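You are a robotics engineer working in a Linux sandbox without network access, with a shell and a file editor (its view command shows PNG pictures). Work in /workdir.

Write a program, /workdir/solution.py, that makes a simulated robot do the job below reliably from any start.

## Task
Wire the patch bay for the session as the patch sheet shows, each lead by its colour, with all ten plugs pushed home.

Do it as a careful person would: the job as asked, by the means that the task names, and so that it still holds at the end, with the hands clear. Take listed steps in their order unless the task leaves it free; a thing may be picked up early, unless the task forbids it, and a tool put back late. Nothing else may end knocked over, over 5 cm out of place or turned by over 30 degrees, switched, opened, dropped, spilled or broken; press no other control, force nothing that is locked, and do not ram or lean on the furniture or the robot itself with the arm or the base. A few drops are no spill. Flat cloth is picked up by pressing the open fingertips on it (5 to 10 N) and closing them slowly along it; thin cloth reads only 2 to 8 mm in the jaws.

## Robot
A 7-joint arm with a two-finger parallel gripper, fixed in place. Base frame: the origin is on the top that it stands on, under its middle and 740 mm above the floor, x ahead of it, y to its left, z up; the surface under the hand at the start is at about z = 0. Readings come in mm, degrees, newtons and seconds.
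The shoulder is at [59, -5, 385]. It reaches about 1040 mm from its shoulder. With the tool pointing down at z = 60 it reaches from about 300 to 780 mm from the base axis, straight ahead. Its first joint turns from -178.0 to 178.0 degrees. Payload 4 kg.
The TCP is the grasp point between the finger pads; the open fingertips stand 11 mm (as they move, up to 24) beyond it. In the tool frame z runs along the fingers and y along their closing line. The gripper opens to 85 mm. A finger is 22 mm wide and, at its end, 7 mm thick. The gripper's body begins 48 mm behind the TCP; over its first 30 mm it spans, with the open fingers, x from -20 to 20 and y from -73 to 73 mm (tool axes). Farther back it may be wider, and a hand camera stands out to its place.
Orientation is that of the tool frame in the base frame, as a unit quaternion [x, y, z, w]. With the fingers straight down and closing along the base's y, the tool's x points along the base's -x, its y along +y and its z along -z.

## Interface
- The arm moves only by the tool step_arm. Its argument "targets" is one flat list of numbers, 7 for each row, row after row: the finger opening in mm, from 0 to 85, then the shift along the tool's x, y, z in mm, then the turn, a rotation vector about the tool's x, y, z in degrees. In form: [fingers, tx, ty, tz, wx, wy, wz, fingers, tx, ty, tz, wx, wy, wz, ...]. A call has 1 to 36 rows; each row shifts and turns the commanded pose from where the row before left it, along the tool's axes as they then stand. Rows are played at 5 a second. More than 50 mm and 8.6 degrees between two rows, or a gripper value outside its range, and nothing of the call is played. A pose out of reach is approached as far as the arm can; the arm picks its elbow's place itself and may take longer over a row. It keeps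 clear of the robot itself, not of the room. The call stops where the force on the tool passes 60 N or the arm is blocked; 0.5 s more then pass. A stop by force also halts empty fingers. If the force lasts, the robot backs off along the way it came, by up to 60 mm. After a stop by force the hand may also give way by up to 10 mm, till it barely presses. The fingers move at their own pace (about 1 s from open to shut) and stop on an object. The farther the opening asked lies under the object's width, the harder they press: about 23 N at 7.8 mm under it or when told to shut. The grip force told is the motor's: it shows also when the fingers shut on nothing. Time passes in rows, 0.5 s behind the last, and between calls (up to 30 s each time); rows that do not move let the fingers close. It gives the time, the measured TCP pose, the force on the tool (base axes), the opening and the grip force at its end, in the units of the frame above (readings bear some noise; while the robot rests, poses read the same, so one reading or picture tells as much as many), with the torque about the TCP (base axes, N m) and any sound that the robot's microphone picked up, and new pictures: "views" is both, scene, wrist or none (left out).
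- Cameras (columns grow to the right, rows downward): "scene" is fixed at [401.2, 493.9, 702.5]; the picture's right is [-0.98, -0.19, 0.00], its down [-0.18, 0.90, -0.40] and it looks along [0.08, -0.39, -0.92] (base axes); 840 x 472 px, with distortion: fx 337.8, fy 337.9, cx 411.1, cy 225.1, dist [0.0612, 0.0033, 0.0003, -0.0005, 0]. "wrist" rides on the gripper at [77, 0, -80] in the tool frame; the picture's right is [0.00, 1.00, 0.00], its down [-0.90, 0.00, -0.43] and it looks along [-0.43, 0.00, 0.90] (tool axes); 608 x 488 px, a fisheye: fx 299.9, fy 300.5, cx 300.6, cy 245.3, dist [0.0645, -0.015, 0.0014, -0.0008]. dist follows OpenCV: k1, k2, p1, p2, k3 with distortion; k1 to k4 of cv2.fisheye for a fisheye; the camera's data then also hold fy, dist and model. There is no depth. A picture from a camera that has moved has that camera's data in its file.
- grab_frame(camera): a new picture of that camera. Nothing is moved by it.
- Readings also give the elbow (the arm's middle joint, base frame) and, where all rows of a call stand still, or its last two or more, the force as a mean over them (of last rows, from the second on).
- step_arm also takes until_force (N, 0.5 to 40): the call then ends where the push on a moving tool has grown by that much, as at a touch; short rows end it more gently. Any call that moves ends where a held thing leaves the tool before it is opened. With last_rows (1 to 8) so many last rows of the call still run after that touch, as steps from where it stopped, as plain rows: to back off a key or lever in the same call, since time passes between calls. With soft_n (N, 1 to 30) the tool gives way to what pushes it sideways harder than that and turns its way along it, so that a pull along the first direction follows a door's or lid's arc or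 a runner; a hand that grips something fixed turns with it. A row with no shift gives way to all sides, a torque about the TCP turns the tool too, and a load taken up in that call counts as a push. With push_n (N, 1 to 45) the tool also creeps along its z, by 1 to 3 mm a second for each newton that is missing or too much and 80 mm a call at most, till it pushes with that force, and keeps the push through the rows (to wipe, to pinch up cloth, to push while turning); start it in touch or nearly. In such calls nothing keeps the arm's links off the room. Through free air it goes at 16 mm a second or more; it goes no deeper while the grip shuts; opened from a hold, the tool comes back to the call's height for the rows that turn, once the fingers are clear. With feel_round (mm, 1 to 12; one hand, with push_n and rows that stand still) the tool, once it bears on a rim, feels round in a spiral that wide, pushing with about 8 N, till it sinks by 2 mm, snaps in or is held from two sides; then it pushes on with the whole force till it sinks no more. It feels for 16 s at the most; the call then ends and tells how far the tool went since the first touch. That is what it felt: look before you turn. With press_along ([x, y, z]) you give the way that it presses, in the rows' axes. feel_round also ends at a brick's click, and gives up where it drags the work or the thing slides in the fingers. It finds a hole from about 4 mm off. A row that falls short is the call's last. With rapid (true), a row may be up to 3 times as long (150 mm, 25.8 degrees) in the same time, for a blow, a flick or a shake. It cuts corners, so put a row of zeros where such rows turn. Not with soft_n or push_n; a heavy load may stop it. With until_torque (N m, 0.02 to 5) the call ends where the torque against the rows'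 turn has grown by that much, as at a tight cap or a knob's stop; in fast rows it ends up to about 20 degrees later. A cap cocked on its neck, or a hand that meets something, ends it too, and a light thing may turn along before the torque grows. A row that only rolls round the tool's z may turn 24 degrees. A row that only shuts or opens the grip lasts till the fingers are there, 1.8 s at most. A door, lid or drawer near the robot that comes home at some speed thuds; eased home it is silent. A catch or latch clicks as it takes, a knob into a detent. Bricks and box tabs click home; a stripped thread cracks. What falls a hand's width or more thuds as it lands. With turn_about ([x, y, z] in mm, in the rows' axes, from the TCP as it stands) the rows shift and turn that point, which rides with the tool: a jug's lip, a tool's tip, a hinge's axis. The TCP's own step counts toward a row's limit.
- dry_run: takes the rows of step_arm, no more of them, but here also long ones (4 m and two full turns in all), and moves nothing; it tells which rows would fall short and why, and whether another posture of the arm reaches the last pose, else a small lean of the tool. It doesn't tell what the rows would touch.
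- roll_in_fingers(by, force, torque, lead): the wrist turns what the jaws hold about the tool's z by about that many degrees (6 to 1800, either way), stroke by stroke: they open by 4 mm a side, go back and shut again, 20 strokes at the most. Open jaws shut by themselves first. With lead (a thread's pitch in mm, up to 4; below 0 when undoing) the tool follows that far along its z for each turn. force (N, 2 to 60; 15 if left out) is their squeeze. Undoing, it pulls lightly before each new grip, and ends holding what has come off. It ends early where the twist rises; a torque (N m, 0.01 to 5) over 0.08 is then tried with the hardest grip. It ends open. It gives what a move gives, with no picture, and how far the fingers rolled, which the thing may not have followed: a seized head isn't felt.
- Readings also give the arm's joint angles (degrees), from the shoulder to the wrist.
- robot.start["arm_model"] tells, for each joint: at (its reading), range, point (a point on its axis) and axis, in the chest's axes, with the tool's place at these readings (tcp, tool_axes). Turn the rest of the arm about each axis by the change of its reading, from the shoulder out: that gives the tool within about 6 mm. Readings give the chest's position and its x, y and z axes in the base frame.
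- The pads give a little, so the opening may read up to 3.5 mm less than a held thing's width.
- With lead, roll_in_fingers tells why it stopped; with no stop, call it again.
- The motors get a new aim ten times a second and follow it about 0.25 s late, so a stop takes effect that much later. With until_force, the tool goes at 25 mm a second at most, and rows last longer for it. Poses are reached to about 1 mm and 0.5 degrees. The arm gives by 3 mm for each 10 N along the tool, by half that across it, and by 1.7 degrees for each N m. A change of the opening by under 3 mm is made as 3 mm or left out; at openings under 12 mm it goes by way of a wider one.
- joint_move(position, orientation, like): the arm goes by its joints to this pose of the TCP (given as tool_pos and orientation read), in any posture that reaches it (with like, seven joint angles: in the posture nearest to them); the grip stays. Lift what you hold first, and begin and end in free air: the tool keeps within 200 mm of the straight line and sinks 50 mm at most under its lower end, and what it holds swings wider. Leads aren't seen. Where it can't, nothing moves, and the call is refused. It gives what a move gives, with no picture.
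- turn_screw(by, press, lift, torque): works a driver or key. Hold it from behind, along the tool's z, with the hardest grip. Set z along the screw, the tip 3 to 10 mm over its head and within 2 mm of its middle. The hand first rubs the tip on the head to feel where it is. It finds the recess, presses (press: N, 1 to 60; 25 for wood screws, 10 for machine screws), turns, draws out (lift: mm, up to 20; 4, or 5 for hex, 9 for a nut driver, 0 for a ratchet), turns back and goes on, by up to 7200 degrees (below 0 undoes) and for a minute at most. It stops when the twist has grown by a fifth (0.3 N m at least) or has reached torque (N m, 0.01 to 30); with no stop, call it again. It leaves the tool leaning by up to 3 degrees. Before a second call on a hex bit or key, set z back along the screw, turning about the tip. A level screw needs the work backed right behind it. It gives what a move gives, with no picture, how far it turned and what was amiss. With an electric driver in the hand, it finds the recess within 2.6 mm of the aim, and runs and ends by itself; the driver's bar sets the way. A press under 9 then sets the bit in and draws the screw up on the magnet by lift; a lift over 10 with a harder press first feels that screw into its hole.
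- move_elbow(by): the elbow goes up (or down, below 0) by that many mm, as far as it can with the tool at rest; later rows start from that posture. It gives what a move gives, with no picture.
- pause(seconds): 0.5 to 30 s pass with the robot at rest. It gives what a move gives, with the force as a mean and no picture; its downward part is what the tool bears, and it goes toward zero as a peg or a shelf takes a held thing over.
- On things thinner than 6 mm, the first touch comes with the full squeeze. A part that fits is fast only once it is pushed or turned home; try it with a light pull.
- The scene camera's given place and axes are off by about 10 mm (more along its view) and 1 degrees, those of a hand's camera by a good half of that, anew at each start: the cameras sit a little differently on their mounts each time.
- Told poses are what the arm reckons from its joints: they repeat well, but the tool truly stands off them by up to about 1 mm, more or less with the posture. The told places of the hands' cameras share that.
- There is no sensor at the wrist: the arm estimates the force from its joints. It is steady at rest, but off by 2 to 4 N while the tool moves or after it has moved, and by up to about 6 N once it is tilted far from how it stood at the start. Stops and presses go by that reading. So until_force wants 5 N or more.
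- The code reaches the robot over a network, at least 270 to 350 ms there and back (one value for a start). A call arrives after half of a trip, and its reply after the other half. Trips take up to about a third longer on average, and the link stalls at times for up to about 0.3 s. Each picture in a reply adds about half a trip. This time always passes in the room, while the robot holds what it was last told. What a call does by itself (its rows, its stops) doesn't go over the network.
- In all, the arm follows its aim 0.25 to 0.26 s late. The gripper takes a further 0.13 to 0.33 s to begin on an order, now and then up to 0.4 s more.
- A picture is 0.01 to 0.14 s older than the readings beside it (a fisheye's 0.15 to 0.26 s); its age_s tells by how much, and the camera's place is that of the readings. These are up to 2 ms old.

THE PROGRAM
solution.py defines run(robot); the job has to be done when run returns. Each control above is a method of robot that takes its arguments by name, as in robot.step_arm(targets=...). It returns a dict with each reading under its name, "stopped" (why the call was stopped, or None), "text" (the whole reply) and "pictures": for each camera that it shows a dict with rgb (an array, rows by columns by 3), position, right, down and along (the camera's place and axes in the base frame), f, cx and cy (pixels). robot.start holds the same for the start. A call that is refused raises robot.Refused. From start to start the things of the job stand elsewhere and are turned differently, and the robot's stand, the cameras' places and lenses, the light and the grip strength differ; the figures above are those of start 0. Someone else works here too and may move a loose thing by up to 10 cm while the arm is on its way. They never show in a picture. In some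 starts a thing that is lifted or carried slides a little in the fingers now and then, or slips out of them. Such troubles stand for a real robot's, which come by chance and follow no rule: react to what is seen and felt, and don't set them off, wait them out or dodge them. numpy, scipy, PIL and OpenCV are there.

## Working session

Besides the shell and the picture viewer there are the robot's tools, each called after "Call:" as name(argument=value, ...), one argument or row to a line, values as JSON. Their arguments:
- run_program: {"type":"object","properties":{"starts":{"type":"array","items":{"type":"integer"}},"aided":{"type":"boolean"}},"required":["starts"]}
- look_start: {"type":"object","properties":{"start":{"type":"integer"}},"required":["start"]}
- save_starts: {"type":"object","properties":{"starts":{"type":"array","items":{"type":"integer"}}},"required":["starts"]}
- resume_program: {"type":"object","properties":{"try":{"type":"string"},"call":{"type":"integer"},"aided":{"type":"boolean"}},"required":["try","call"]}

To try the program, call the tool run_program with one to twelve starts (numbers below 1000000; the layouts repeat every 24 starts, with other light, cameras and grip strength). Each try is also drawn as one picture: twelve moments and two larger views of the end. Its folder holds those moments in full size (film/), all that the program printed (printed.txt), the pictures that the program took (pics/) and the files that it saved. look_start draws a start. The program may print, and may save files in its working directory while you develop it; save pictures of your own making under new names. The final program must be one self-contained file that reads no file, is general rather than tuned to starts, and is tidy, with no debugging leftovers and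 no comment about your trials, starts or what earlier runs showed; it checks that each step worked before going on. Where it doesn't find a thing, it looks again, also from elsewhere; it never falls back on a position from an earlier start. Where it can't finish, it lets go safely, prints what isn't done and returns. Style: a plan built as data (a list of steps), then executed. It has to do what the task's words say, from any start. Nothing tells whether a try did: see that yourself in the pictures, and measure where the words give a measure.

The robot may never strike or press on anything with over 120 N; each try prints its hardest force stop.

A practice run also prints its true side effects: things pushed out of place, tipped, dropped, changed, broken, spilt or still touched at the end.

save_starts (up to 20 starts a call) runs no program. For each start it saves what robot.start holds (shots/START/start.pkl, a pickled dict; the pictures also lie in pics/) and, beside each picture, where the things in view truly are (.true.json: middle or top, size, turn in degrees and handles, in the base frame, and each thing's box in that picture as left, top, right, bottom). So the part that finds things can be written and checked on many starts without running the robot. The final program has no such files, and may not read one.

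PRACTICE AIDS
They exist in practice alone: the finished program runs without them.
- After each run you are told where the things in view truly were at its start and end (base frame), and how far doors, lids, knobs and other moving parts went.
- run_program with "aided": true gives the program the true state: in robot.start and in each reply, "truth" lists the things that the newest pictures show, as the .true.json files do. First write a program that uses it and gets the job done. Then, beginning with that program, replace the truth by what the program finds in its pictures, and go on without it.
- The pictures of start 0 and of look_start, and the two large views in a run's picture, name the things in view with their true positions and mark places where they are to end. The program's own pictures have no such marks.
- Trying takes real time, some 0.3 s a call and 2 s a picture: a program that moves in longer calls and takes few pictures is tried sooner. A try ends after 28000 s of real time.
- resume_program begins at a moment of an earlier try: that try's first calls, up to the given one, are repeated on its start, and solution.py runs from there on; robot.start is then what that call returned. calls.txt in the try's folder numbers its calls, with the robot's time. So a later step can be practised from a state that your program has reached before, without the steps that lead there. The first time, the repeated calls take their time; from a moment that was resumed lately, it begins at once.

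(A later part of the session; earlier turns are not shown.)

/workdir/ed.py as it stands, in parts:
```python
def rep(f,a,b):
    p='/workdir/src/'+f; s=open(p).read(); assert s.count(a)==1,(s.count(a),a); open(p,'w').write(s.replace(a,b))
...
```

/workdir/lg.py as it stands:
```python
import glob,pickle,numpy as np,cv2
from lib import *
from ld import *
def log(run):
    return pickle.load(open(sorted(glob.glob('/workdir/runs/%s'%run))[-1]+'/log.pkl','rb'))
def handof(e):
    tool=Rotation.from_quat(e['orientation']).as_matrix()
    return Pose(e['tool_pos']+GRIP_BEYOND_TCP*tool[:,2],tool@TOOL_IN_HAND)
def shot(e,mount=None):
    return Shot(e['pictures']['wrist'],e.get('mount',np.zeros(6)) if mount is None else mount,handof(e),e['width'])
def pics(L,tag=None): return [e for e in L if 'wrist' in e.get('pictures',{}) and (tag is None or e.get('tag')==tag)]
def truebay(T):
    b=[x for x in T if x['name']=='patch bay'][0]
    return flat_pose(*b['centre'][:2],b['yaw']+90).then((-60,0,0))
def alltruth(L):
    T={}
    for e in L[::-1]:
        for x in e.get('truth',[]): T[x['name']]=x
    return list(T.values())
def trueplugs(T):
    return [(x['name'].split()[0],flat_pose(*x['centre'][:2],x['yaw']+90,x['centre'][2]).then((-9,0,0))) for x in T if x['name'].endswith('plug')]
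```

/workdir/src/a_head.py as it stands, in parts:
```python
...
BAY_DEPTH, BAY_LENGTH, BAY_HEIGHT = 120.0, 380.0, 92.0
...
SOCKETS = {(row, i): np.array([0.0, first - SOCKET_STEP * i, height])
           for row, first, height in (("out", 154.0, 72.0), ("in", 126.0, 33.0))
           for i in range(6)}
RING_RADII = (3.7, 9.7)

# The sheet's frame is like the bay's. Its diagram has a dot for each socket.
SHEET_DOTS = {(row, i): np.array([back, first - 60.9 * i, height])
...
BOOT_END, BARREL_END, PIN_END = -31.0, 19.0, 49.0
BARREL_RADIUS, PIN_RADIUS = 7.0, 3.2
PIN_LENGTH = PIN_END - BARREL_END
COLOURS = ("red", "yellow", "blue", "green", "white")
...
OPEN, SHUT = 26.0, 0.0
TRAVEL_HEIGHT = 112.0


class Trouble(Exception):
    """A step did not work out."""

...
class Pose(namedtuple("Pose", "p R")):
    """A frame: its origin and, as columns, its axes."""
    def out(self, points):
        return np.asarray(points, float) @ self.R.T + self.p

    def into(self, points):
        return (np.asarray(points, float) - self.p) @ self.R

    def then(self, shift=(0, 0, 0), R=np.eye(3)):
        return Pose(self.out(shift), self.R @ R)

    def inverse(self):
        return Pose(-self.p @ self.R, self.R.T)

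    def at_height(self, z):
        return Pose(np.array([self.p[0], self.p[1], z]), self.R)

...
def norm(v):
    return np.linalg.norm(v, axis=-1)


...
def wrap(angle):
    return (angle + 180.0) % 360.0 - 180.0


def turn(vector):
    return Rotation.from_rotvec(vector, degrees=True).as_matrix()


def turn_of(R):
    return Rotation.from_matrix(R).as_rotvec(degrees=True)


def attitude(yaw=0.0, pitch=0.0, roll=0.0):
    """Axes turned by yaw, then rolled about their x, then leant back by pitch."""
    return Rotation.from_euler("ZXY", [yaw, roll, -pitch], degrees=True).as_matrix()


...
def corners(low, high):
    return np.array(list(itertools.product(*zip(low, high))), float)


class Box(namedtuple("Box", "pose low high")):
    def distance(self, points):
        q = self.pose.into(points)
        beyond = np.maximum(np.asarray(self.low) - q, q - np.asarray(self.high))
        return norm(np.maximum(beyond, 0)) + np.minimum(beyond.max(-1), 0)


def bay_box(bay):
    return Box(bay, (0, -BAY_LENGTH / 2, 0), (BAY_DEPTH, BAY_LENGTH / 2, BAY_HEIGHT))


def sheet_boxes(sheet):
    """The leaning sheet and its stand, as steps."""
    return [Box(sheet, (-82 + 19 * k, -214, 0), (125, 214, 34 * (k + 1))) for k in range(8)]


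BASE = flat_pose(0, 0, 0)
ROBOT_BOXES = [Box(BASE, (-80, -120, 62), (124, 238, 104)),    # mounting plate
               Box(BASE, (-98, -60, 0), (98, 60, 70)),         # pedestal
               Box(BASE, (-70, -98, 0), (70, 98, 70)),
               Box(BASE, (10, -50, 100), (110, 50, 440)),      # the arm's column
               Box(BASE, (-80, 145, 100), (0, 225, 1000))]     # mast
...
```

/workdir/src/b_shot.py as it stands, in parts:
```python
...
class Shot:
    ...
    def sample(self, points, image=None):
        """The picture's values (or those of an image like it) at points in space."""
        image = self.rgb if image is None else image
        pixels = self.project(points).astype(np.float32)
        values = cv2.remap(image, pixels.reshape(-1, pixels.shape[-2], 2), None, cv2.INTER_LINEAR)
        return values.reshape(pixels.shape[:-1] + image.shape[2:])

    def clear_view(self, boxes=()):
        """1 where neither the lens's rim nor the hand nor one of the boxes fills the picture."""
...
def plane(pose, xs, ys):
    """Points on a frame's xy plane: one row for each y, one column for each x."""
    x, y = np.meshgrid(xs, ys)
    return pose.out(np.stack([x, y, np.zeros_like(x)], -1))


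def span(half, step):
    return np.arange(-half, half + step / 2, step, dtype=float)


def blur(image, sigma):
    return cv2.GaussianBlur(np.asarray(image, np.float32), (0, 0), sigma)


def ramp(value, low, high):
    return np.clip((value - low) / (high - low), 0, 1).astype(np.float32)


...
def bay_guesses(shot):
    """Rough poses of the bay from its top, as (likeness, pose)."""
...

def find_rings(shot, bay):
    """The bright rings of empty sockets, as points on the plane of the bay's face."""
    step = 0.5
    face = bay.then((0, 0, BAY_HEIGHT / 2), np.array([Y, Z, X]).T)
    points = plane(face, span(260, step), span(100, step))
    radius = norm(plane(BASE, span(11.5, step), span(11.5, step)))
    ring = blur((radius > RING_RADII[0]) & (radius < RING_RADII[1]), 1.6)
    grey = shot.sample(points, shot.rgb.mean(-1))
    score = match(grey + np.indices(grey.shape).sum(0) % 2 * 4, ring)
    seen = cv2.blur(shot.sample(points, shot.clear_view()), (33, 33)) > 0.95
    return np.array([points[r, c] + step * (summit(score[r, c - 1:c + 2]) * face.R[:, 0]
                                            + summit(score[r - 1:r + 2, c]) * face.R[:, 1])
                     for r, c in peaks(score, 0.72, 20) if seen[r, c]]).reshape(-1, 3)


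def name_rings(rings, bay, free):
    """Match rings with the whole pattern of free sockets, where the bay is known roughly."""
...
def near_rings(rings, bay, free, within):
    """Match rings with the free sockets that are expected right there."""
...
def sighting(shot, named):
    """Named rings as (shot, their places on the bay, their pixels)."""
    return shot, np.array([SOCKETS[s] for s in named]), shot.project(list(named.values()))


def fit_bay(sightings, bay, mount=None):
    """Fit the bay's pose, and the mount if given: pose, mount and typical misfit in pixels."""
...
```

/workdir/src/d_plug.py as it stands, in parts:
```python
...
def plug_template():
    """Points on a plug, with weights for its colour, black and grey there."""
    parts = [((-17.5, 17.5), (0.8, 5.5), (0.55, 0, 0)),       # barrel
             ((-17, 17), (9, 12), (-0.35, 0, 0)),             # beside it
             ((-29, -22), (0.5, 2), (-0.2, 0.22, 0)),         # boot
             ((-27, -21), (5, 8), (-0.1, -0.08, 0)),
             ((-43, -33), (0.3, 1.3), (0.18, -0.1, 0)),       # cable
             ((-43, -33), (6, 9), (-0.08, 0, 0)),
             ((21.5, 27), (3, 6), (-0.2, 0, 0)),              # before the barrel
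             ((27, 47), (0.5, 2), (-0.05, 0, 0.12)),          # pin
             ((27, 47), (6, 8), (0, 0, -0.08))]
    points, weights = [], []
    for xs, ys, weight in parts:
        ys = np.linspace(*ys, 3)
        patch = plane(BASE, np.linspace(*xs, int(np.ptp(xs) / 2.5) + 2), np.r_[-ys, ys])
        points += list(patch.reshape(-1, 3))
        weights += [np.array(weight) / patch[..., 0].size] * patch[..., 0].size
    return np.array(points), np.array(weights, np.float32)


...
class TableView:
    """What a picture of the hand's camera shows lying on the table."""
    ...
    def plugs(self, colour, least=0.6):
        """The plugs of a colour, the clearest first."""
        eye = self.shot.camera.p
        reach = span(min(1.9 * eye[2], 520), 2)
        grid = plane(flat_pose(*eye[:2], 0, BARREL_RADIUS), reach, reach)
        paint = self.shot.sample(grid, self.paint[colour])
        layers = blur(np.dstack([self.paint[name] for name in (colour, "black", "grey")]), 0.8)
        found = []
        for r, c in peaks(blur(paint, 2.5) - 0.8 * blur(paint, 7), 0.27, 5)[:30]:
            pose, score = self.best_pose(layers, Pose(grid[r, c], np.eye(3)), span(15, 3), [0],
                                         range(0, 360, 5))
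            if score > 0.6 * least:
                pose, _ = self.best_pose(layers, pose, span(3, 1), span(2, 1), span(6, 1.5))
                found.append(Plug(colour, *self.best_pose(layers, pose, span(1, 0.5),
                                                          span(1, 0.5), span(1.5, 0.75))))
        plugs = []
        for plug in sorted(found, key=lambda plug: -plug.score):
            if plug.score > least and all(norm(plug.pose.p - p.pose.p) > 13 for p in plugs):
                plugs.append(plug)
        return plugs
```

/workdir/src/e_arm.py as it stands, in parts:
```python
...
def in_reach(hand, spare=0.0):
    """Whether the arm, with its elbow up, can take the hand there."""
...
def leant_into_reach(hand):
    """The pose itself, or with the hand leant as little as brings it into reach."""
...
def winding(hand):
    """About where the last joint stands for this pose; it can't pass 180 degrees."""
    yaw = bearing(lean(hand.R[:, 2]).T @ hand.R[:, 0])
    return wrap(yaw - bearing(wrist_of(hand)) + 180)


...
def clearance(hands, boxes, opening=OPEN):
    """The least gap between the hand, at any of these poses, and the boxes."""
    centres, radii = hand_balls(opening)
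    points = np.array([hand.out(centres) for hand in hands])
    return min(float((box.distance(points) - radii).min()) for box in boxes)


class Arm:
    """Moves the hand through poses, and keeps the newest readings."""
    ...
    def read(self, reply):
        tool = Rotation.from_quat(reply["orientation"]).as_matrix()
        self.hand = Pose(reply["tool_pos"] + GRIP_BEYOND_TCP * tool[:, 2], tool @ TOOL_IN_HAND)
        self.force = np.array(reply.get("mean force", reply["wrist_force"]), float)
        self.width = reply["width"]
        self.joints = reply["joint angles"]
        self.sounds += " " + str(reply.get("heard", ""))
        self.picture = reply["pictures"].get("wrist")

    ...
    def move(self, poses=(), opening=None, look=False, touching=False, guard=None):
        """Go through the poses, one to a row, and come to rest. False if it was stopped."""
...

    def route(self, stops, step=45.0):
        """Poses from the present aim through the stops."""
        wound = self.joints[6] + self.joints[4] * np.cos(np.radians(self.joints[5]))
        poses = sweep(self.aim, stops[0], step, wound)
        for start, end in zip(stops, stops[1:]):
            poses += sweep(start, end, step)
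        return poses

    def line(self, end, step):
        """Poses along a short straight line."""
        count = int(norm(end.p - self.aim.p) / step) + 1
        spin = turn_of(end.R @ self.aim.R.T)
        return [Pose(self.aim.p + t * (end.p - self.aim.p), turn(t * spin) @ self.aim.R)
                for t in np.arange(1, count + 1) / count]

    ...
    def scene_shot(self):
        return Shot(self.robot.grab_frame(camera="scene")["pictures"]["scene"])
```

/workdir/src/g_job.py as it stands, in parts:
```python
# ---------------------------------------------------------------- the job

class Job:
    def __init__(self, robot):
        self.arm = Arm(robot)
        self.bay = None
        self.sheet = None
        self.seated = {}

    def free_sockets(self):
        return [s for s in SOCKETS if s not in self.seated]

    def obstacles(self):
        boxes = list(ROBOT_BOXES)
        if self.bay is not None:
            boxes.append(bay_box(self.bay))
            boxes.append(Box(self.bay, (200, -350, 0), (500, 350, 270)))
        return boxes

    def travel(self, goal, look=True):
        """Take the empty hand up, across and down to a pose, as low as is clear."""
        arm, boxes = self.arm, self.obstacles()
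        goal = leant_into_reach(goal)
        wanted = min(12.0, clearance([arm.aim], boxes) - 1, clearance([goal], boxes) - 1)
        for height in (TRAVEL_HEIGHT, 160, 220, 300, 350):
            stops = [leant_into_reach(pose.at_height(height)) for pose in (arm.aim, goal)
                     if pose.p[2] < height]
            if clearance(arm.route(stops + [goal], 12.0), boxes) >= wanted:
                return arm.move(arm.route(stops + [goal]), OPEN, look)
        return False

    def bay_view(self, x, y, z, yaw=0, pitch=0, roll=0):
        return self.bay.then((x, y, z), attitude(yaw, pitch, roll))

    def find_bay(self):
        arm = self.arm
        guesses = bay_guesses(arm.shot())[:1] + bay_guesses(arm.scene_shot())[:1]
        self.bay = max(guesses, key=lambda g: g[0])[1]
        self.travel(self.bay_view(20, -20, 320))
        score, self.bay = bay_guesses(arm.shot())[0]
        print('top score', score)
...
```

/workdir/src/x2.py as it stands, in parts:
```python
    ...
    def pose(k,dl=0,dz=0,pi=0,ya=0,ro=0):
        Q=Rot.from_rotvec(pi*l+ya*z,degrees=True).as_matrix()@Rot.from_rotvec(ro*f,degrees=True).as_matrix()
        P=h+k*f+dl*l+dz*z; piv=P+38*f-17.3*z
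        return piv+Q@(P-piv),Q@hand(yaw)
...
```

View /workdir/v/a.png

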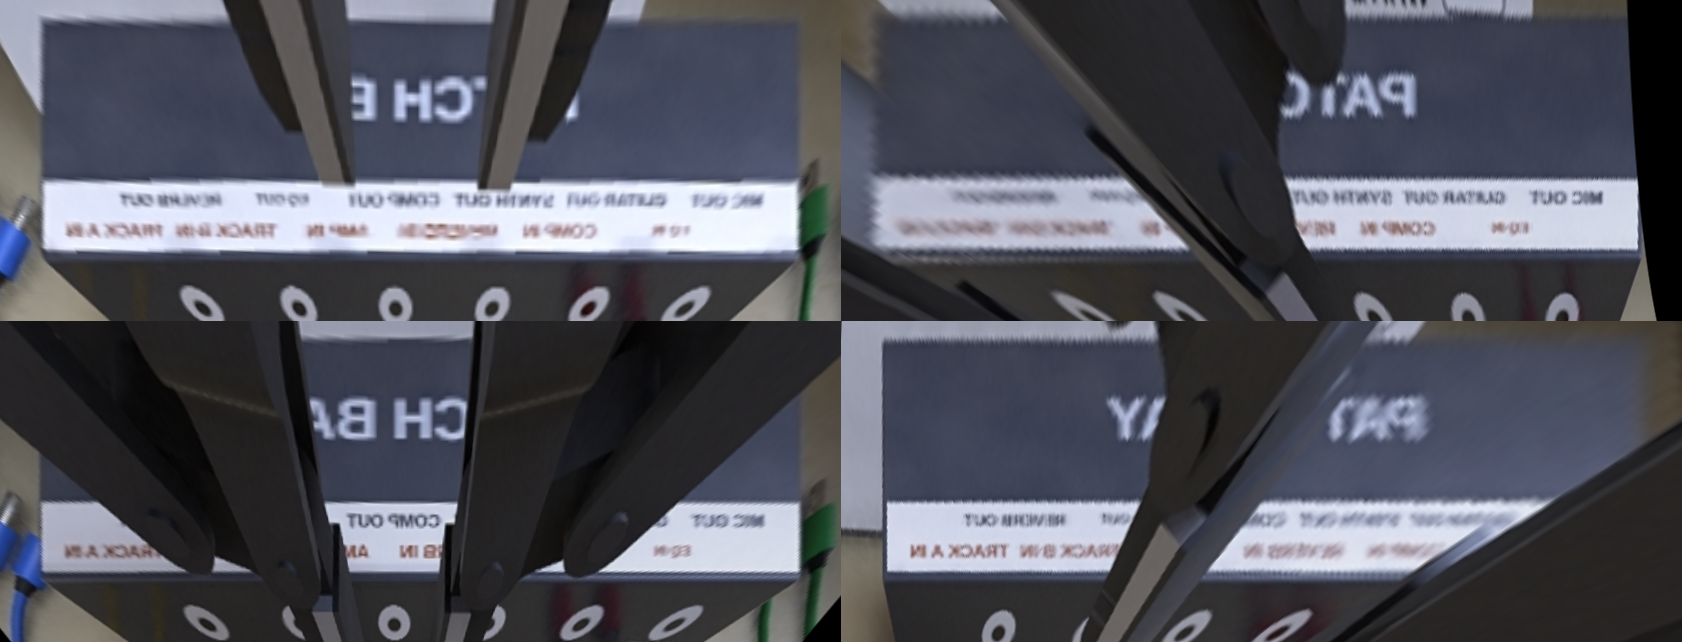

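```bash
cd /workdir && python3 - <<'E'
from ed import *
rep('a_head.py','RING_RADII = (3.7, 9.7)\n','RING_RADII = (3.7, 9.7)\nSTRIP_EDGES = (4.6, 39.7)\n')
rep('b_shot.py','''def find_rings(''','''def bay_by_strip(shot, bay):
    """The bay's pose, set right across the white strip on its top; None if that is away."""
    step = 0.5
    xs, grey, seen = span(70, step), np.log(shot.rgb.mean(-1) + 10), shot.clear_view()
    best = (0.5, None)
    for yaw in span(7, 0.2):
        turned = bay.then(R=attitude(yaw))
        points = plane(turned.at_height(BAY_HEIGHT), xs, span(180, 4))
        slope = blur(np.gradient(shot.sample(points, grey), axis=1), 2) * 6
        weight = cv2.erode(shot.sample(points, seen), np.ones((3, 15), np.uint8))
        profile = (slope * weight).sum(0) / np.maximum(weight.sum(0), 15)
        shifts = span(25, step)
        front, back = (np.interp(shifts + edge, xs, profile) for edge in STRIP_EDGES)
        score = front - 0.5 * back
        if score.max() > best[0]:
            best = (score.max(), turned.then((shifts[score.argmax()], 0, 0)))
    return best[1]


def find_rings(''')
rep('d_plug.py','''    parts = [((-17.5, 17.5), (0.8, 5.5), (0.55, 0, 0)),       # barrel
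             ((-17, 17), (9, 12), (-0.35, 0, 0)),             # beside it
             ((-29, -22), (0.5, 2), (-0.2, 0.22, 0)),         # boot
             ((-27, -21), (5, 8), (-0.1, -0.08, 0)),
             ((-43, -33), (0.3, 1.3), (0.18, -0.1, 0)),       # cable
             ((-43, -33), (6, 9), (-0.08, 0, 0)),
             ((21.5, 27), (3, 6), (-0.2, 0, 0)),              # before the barrel
             ((27, 47), (0.5, 2), (-0.05, 0, 0.12)),          # pin
             ((27, 47), (6, 8), (0, 0, -0.08))]
    points, weights = [], []
    for xs, ys, weight in parts:
        ys = np.linspace(*ys, 3)
        patch = plane(BASE, np''','''    parts = [((-17.5, 17.5), (0.8, 5.5), 2, (0.55, 0, 0)),    # barrel
             ((-17, 17), (9, 12), 0, (-0.35, 0, 0)),          # beside it
             ((-29, -22), (0.5, 2), 3, (-0.2, 0.22, 0)),      # boot
             ((-27, -21), (5, 8), 0, (-0.1, -0.08, 0)),
             ((-43, -33), (0.3, 1.3), 0, (0.18, -0.1, 0)),    # cable
             ((-43, -33), (5, 8), 0, (-0.12, 0, 0)),
             ((21.5, 27), (3, 6), 4, (-0.2, 0, 0)),           # before the barrel
             ((27, 47), (0.5, 2), 0, (-0.1, 0, 0.12)),        # pin
             ((27, 47), (6, 8), 0, (0, 0, -0.08))]
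    points, weights = [], []
    for xs, ys, z, weight in parts:
        ys = np.linspace(*ys, 3)
        patch = plane(BASE.at_height(z), np''')
rep('d_plug.py','''            if plug.score > least and all(norm(plug.pose.p - p.pose.p) > 13 for p in plugs):
''','''            body = plug.pose.out([(BOOT_END + 6, 0, 0), (-10, 0, 0), (0, 0, 0), (10, 0, 0)])
            if plug.score > least and all(plug_box(p.pose).distance(body).min() > 0 for p in plugs):
''')
rep('a_head.py','''def sheet_boxes(''','''def plug_box(plug, margin=0.0):
    r = BARREL_RADIUS + margin
    return Box(plug, (BOOT_END - margin, -r, -r), (BARREL_END + margin, r, r))


def seat(bay, socket, depth=PIN_LENGTH):
    """The pose of a plug whose tip is that deep in a socket."""
    return bay.then(SOCKETS[socket] + (depth - PIN_END) * X)


def sheet_boxes(''')
open('/workdir/src/f_grasp.py','w').write('''# ---------------------------------------------------------------- grasps

Spot = namedtuple("Spot", "along width cost")
BARREL = Spot(-5.0, 14.0, 0)
SPOTS = (BARREL, Spot(10.0, 14.0, 90), Spot(37.0, 6.4, 110), Spot(-43.0, 5.0, 130))
Grasp = namedtuple("Grasp", "hand plug spot opening cost")    # plug: in the hand's frame
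HOVER = 105.0
LEANS = sorted((abs(skew) + (pitch if pitch > 0 else -3 * pitch) + 1.5 * abs(roll), skew, pitch, roll)
               for skew in (0, -15, 15) for pitch in range(-30, 41, 5) for roll in range(-39, 40, 3))


def over_table(hand, width):
    """The pose moved along the fingers till their tips just clear the table."""
    tips = hand.out(corners((-11, -width / 2 - 7, -7), (11, width / 2 + 7, -7)))
    return hand.then((0, 0, (0.3 - tips[:, 2].min()) / hand.R[2, 2]))


def grasp_at(plug, spot, opening, boxes):
    """The most upright grasp of a lying plug that is in reach and clear of the boxes."""
    for cost, skew, pitch, roll in LEANS:
        aligned = plug.then((spot.along, 0, 0), attitude(skew, 0, roll))
        hand = over_table(aligned.then(R=attitude(0, pitch)), spot.width)
        way = [hand.then((0, 0, up)) for up in (0, 15, 35, 65, HOVER)]
        if (in_reach(hand) and in_reach(way[3]) and abs(winding(hand)) < 170
                and hand.into(aligned.p)[2] > -7 and clearance(way, boxes, opening) > 4):
            held = Pose(hand.into(aligned.out((-spot.along, 0, 0))), attitude(0, -pitch))
            return Grasp(hand, held, spot, opening, cost + spot.cost)
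    return None


def best_grasp(plug, boxes, view=None):
    """The best grasp of a plug; with a view, one whose fingers land beside other leads."""
    best = None
    for spot in SPOTS:
        for play, cost in ((12, 0), (6, 10)):
            opening = max(spot.width + play, 13)
            cost += 600 * view.clutter(plug, spot, opening) if view else 0
            if best is None or cost + spot.cost < best.cost:
                grasp = grasp_at(plug, spot, opening, boxes)
                if grasp and (best is None or grasp.cost + cost < best.cost):
                    best = grasp._replace(cost=grasp.cost + cost)
    return best


def holding(plug, held, roll=0.0):
    """The pose of the hand that puts a held plug at a pose."""
    return plug.then(R=attitude(roll=roll)).then(*held.inverse())


''')
rep('d_plug.py','''        return plugs

''','''        return plugs

    def covered(self, points):
        """The share of these points that leads lie on."""
        leads = np.max([self.paint[colour] for colour in COLOURS], 0)
        return float(ramp(self.shot.sample(points, leads), 0.4, 0.8).mean())

    def clutter(self, plug, spot, opening):
        """How much of the strips that the fingers land on and sweep is covered."""
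        ys = np.linspace(spot.width / 2 + 2.5, opening / 2 + 7.5, 8)
        return self.covered(plane(plug.at_height(4), spot.along + span(11, 1), np.r_[-ys, ys]))

''')
open('/workdir/src/g_job.py','w').write('''# ---------------------------------------------------------------- the job

class Job:
    def __init__(self, robot):
        self.arm = Arm(robot)
        self.bay = self.sheet = self.wiring = None
        self.seated = {}     # socket: colour
        self.lying = {}      # colour: poses of the loose plugs seen last
        self.held = None     # pose of the plug in the hand

    # ---- getting about

    def free_sockets(self):
        return [s for s in SOCKETS if s not in self.seated]

    def obstacles(self):
        boxes = list(ROBOT_BOXES)
        if self.bay is not None:
            boxes += [bay_box(self.bay)] + [plug_box(seat(self.bay, s), 1) for s in self.seated]
            boxes += ([Box(self.bay, (200, -350, 0), (500, 350, 270))] if self.sheet is None
                      else sheet_boxes(self.sheet))
        return boxes

    def travel(self, goal, look=True):
        """Take the empty hand up, across and down to a pose, as low as is clear."""
        arm, boxes = self.arm, self.obstacles()
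        goal = leant_into_reach(goal)
        wanted = min(12.0, clearance([arm.aim], boxes) - 1, max(clearance([goal], boxes) - 1, 2))
        for height in (TRAVEL_HEIGHT, 160, 220, 300, 350):
            stops = [leant_into_reach(pose.at_height(height)) for pose in (arm.aim, goal)
                     if pose.p[2] < height]
            if clearance(arm.route(stops + [goal], 12.0), boxes) >= wanted:
                return arm.move(arm.route(stops + [goal]), OPEN, look)
        return False

    def bay_view(self, x, y, z, yaw=0, pitch=0, roll=0):
        return self.bay.then((x, y, z), attitude(yaw, pitch, roll))

    # ---- the bay and the sheet

    def find_bay(self):
        arm = self.arm
        guesses = bay_guesses(arm.shot())[:1] + bay_guesses(arm.scene_shot())[:1]
        self.bay = max(guesses, key=lambda g: g[0])[1]
        self.travel(self.bay_view(20, -20, 320))
        score, self.bay = bay_guesses(arm.shot())[0]
        self.calibrate()

    def calibrate(self):
        arm, sightings = self.arm, []
        for view in ((-80, 0, 170, 0, 25), (-100, 70, 130, -50, 15), (-60, -14, 112, 0, 0),
                     (-100, -100, 130, 50, 15)):
            self.travel(self.bay_view(*view))
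            shot = arm.shot()
            rings = find_rings(shot, self.bay)
            named = (near_rings(rings, self.bay, self.free_sockets(), 20) if sightings
                     else name_rings(rings, self.bay, self.free_sockets()))
            if named:
                sightings.append(sighting(shot, named))
            self.bay, arm.mount, misfit = fit_bay(sightings, self.bay, arm.mount)

    def read_sheet(self):
        for view in ((170, 0, 340, 0, 35), (170, 130, 340, 10, 35), (170, -130, 340, -10, 35),
                     (260, 0, 380, 0, 35), (80, 0, 380, 0, 45)):
            reading = self.travel(self.bay_view(*view)) and read_sheet(self.arm.shot(), self.bay)
            if reading:
                self.sheet, self.wiring = reading
                return
            dbg("sheet not read", view)
        raise Trouble("the patch sheet could not be read")

    # ---- picking a plug up

    def look_at_table(self, colour):
        view = TableView(self.arm.shot(), self.obstacles())
        return view, [plug.pose for plug in view.plugs(colour)]

    def survey(self):
        """Note where the leads lie, on both sides of the bay."""
        for y in (240, -320):
            if self.travel(self.bay_view(20, y, 260)):
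                view = TableView(self.arm.shot(), self.obstacles())
                for colour in COLOURS:
                    plugs = [plug.pose for plug in view.plugs(colour)[:2]]
                    if len(plugs) > len(self.lying.get(colour, [])):
                        self.lying[colour] = plugs

    def lookouts(self, colour):
        """Poses to look for a plug from, the likeliest first."""
        places = [self.bay.into(plug.p) for plug in self.lying.get(colour, [])[:1]]
        mates = [SOCKETS[s] - 130 * X for s, c in self.seated.items() if c == colour]
        places = [(p + m) / 2 for p in places for m in mates] + places + mates
        views = [(p[0] + 40, p[1], 240) for p in places]
        views += [(x, y, 290, yaw) for x, yaw in ((-60, 0), (90, 0), (-130, 50), (-130, -50))
                  for y in (-340, 0, 300)]
        return [self.bay_view(*view) for view in views]

    def sightings_of(self, colour):
        """Lists of this colour's loose plugs: as remembered, then from each lookout."""
        if colour not in self.seated.values():
            yield self.lying.get(colour, []), None
        for lookout in self.lookouts(colour):
            if self.travel(lookout):
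                view, plugs = self.look_at_table(colour)
                yield plugs, view

    def choose(self, plugs, view):
        """The best grasp on any of the plugs."""
        grasps = [best_grasp(plug, self.obstacles(), view) for plug in plugs[:2]]
        dbg("choose", [(self.bay.into(p.p)[:2].round(), round(wrap(p.yaw - self.bay.yaw)), g and (round(g.cost), g.spot.along, g.opening)) for p, g in zip(plugs, grasps)])
        return min(filter(None, grasps), default=None,
                   key=lambda g: g.cost + 0.1 * abs(self.bay.into(g.hand.p)[1]))

    def aim_at_plug(self, colour):
        """Bring the hand over a loose plug of this colour, and give the grasp."""
        for plugs, view in self.sightings_of(colour):
            grasp = self.choose(plugs, view)
            for _ in range(3):
                if not grasp or not self.travel(grasp.hand.then((0, 0, HOVER))):
                    break
                view, plugs = self.look_at_table(colour)
                self.lying[colour] = plugs or self.lying.get(colour, [])
                planned, grasp = grasp, self.choose(plugs, view)
                if (grasp and norm(grasp.hand.p - planned.hand.p) < 25
                        and norm(turn_of(grasp.hand.R.T @ planned.hand.R)) < 25):
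                    return grasp
        raise Trouble(f"no loose {colour} plug was found within reach")

    def pick_up(self, colour):
        arm = self.arm
        grasp = self.aim_at_plug(colour)
        near = grasp.hand.then((0, 0, 20))
        if not arm.move(arm.route([leant_into_reach(grasp.hand.then((0, 0, 80))), near], 30), grasp.opening):
            raise Trouble("the way to the plug is blocked")
        landed = arm.move(arm.line(over_table(grasp.hand, grasp.opening), 5), guard=9)
        miss = grasp.hand.into(arm.hand.p)
        if landed and miss[2] > 1:
            arm.move(opening=grasp.spot.width + 3)
            arm.move([grasp.hand], touching=True)
        arm.grip()
        self.held = Pose(arm.hand.into(grasp.hand.out(grasp.plug.p)) * (1, 0, 1), grasp.plug.R)
        dbg("grip", landed, miss.round(1), arm.width, self.held.p.round(1), turn_of(grasp.hand.R @ attitude(grasp.hand.yaw).T).round(), arm.force, tag="grip")
        if not -2 < arm.width - grasp.spot.width < (1.2 if grasp.spot is BARREL else 6):
            raise Trouble(f"the fingers did not close on the {colour} plug")
        if not arm.move(arm.route([leant_into_reach(grasp.hand.then((0, 0, HOVER)))], 25)):
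            raise Trouble("the plug could not be lifted")
        return grasp

    # ---- carrying it

    def carry(self, goal, look=True):
        """Take the held plug round the bay's corner to a pose before its face."""
        arm = self.arm
        x, y, z = self.bay.into(arm.aim.p)
        stops = [arm.aim.at_height(TRAVEL_HEIGHT)] if z < TRAVEL_HEIGHT - 5 else []
        if x > -110:
            stops.append(Pose(self.bay.out((-130, y, TRAVEL_HEIGHT)), arm.aim.R))
        moved = arm.move(arm.route([leant_into_reach(p) for p in stops + [goal]], 30), look=look)
        if not moved or arm.width < 2:
            raise Trouble("the plug was lost or caught on the way")

    def let_go(self):
        arm = self.arm
        arm.move(opening=OPEN, touching=True)
        arm.move(arm.route([leant_into_reach(arm.aim.then((0, 0, 60)))], 25))
        self.held = None

    # ---- plugging it in

    def roll_for(self, socket):
        """The least roll about the plug with which the hand clears its neighbours."""
        home = seat(self.bay, socket)
        boxes = [plug_box(seat(self.bay, s)) for s in self.seated] + [bay_box(self.bay)]

        def gap(roll):
            return clearance([holding(home, self.held, roll + t) for t in (-TWIST, TWIST)], boxes, 19)

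        roll = max(span(36, 3), key=lambda roll: min(gap(roll), 1.0) - 0.01 * abs(roll))
        return roll, gap(roll)

    def insert(self, socket):
        arm = self.arm
        roll, gap = self.roll_for(socket)
        offset = np.zeros(3)

        def hand_at(depth, push=0.0, twist=0.0):
            plug = seat(self.bay, socket, depth).then(offset + push * GIVE, turn(push * GIVE_TURN))
            return holding(plug, self.held, roll + twist)

        def tip():
            return self.bay.into(arm.hand.out(self.held.out(PIN_END * X))) - SOCKETS[socket]

        def report(what):
            dbg("   ", what, "tip", tip().round(1), "turn", turn_of(self.bay.R.T @ arm.hand.R @ self.held.R @ attitude(roll=-roll)).round(1), "F", ((arm.force - rest) @ self.bay.R).round(1), arm.sounds.split(), tag=what)

        self.carry(holding(seat(self.bay, socket, -35), self.held).at_height(TRAVEL_HEIGHT))
        bay = bay_by_strip(arm.shot(), self.bay)
        dbg("high", bay and (self.bay.into(bay.p).round(1), round(wrap(bay.yaw - self.bay.yaw), 1)), "roll", roll, round(gap, 1), tag="high")
        if bay is None:
            raise Trouble("the bay is no longer where it was")
        self.bay = bay
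        arm.move(arm.line(hand_at(-25), 15), look=True)
        ring = near_rings(find_rings(arm.shot(), self.bay), self.bay, [socket], 8)
        dbg("ring", ring and (self.bay.into(ring[socket]) - SOCKETS[socket]).round(1), tag="standoff")
        if ring:
            self.bay = self.bay.then((self.bay.into(ring[socket]) - SOCKETS[socket]) * Y)
        rest, arm.sounds = arm.force, ""
        for side, up in ((0, 0), (0, -2.5), (0, 2.5), (2.5, 0), (-2.5, 0)):
            offset = np.array([0, side, up], float)
            arm.move(arm.line(hand_at(-4), 8) + [hand_at(d, max(d, 0) / 2) for d in (-4, -2, 0, 2, 4, 6, 7)], touching=True)
            report("enter")
            if tip()[0] > 4.3:
                break
        else:
            arm.move(arm.line(hand_at(-25), 8))
            raise Trouble("the plug did not find its socket")
        offset = tip() * (0, 1, 1)
        depth = 7.0
        for goal in (30, 36, 40, 44):
            depths = np.linspace(depth, goal, 9 if depth < 10 else 5)[1:]
            arm.move([hand_at(d, np.interp(d, (7, 18, 30, 44), (2, 6, 11, 16)), TWIST * np.sin(np.pi / 2 * (k + 1)))
                      for k, d in enumerate(depths)], touching=True)
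            depth = goal
            report("push")
            if "snap" in arm.sounds or (rest - arm.force) @ self.bay.R[:, 0] > 19:
                break
        home = "snap" in arm.sounds
        arm.move(arm.line(hand_at(tip()[0]), 4), touching=True)
        report("relax")
        arm.move(opening=21, touching=True)
        arm.move(arm.line(arm.aim.then((-2, 0, 14)), 7) + [arm.aim.then((-6, 0, 40)), arm.aim.then((-10, 0, 70))])
        self.held = None
        if not home:
            raise Trouble("the plug did not go home")

    def connect(self, colour, socket):
        dbg("=====", colour, socket)
        self.pick_up(colour)
        self.insert(socket)
        self.seated[socket] = colour


''')
rep('a_head.py','''TRAVEL_HEIGHT = 112.0
''','''TRAVEL_HEIGHT = 112.0
TWIST = 6.0
GIVE = np.array([0.0, 0.09, -0.21])          # what offsets the arm's give, for each newton of push
GIVE_TURN = np.array([0.0, -0.09, -0.02])
''')
rep('e_arm.py','''    def route(''','''    def grip(self):
        self.opening = SHUT
        self.read(self.robot.step_arm(targets=[SHUT, 0, 0, 0, 0, 0, 0] * 2, views="wrist"))

    def route(''')
E
cat > src/x_log.py <<'E'
import pickle, time
TAP=[]
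def dbg(*a,tag=None):
    t=TAP[0]
    print('#%d %.0fs'%(t.n,t.log[-1].get('clock',0) or 0),*[str(x).replace('array','').replace('np.float64','') for x in a])
    if tag: t.log[-1]['tag']=tag; t.log[-1]['held']=None if t.job.held is None else tuple(t.job.held)
class Tap:
    def __init__(s, robot):
        s.r=robot; s.start=robot.start; s.Refused=robot.Refused; s.log=[dict(robot.start)]; s.truth=robot.start.get('truth',[]); s.n=0; s.tag=''; s.step=None; TAP[:]=[s]
        np.set_printoptions(suppress=True,linewidth=200)
    def __getattr__(s, name):
        def f(**k):
            o=getattr(s.r,name)(**k); s.n+=1; j=s.job
            s.log.append(dict({q:s.log[-1].get(q) for q in ('tool_pos','orientation','width')},**o,call=name,args=k,step=s.step,tag=s.tag,aim=tuple(j.arm.aim),mount=j.arm.mount.copy(),bay=None if j.bay is None else tuple(j.bay),sheet=None if j.sheet is None else tuple(j.sheet),seated=dict(j.seated)))
            if 'truth' in o: s.truth=o['truth']
            if o.get('stopped'): print('   #',s.n,'STOP',o['stopped'],o.get('tool_pos'),o.get('wrist_force'),o.get('joint angles'))
            if o.get('heard') not in (None,'snap'): print('   #',s.n,'HEARD',o['heard'])
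            return o
        return f
    def save(s): pickle.dump(s.log,open('log.pkl','wb'))
E
cat > src/x4.py <<'E'
def run(robot):
    r=Tap(robot); j=Job(r); r.job=j
    try:
        j.find_bay(); j.read_sheet(); j.survey()
        for c,s in (('yellow',('out',3)),('yellow',('in',0)),('blue',('in',5)),('blue',('out',4)),('white',('in',4)),('white',('out',5)),('red',('out',0)),('red',('in',1)),('green',('out',1)),('green',('in',2))):
            r.step=(c,s)
            try: j.connect(c,s)
            except Trouble as e:
                dbg('TROUBLE',e); j.let_go()
        j.travel(j.bay_view(-20,0,200)); dbg('end',tag='end')
    finally:
        r.save(); print('\n'*30); print(len(j.seated))
E
./mk.sh src/x_log.py src/x4.py; python3 t8.py; python3 - <<'E'
from lg import *
for s in (0,4,5,9):
    L=log('012_start%d'%s); last=pics(L,'sheet')[0]; bay=Pose(*last['bay'])
    sh=shot(pics(L,'cal')[2],last['mount'])
    for d in ((0,0),(15,3),(-20,-5),(40,0),(-50,0),(70,3)):
        b=bay_by_strip(sh,bay.then((d[0],0,0),attitude(d[1]))); print(b and (bay.into(b.p)[0].round(1),round(b.yaw-bay.yaw,1)),end=' ')
    print()
E
```

```text
7 hover yellow 0.6 [ -41. -268. -178.]
21 survey yellow 0.65 [-280.  268. -336.]
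144 [[  0.6   -1.91  -4.41  -4.5  180.02]
 [  0.71  -1.53  -2.43  -2.71 188.44]
 [  0.9    0.49  -0.64  -0.25 336.87]
 [  0.99   2.07   0.69   1.25 412.63]
 [  1.02   3.92   1.57   3.5  513.08]]
[[  0.68  -0.48  -4.41  -3.25 180.02]
 [  0.83  -0.32  -2.    -2.35 182.4 ]
 [  0.95   0.83  -0.51  -0.5  203.59]
 [  1.01   2.35   0.53   0.95 237.2 ]
 [  1.02   3.92   1.17   1.75 239.67]]
[(0.51, 4, 'blue', array([298., -32.,   7.])), (0.5, 7, 'yellow', array([357.,  36.,   7.])), (0.5, 14, 'yellow', array([467.,   4.,   7.])), (0.47, 1, 'yellow', array([333., -28.,   7.])), (0.46, 7, 'yellow', array([283., -28.,   7.])), (0.46, 14, 'yellow', array([472., -39.,   7.])), (0.44, 9, 'yellow', array([313., 229.,   7.])), (0.44, 9, 'yellow', array([247., 326.,   7.]))] 1.2697649538516997
(np.float64(-0.5), 0.0) (np.float64(-0.5), 0.0) (np.float64(-0.5), 0.0) None None None 
(np.float64(-0.5), 0.2) (np.float64(-0.5), 0.2) (np.float64(-0.5), 0.2) None None None 
(np.float64(-1.0), 0.0) (np.float64(-1.0), 0.0) (np.float64(-1.0), 0.0) None None None 
(np.float64(0.0), 0.0) (np.float64(0.0), 0.0) (np.float64(0.0), 0.0) None None None 
```

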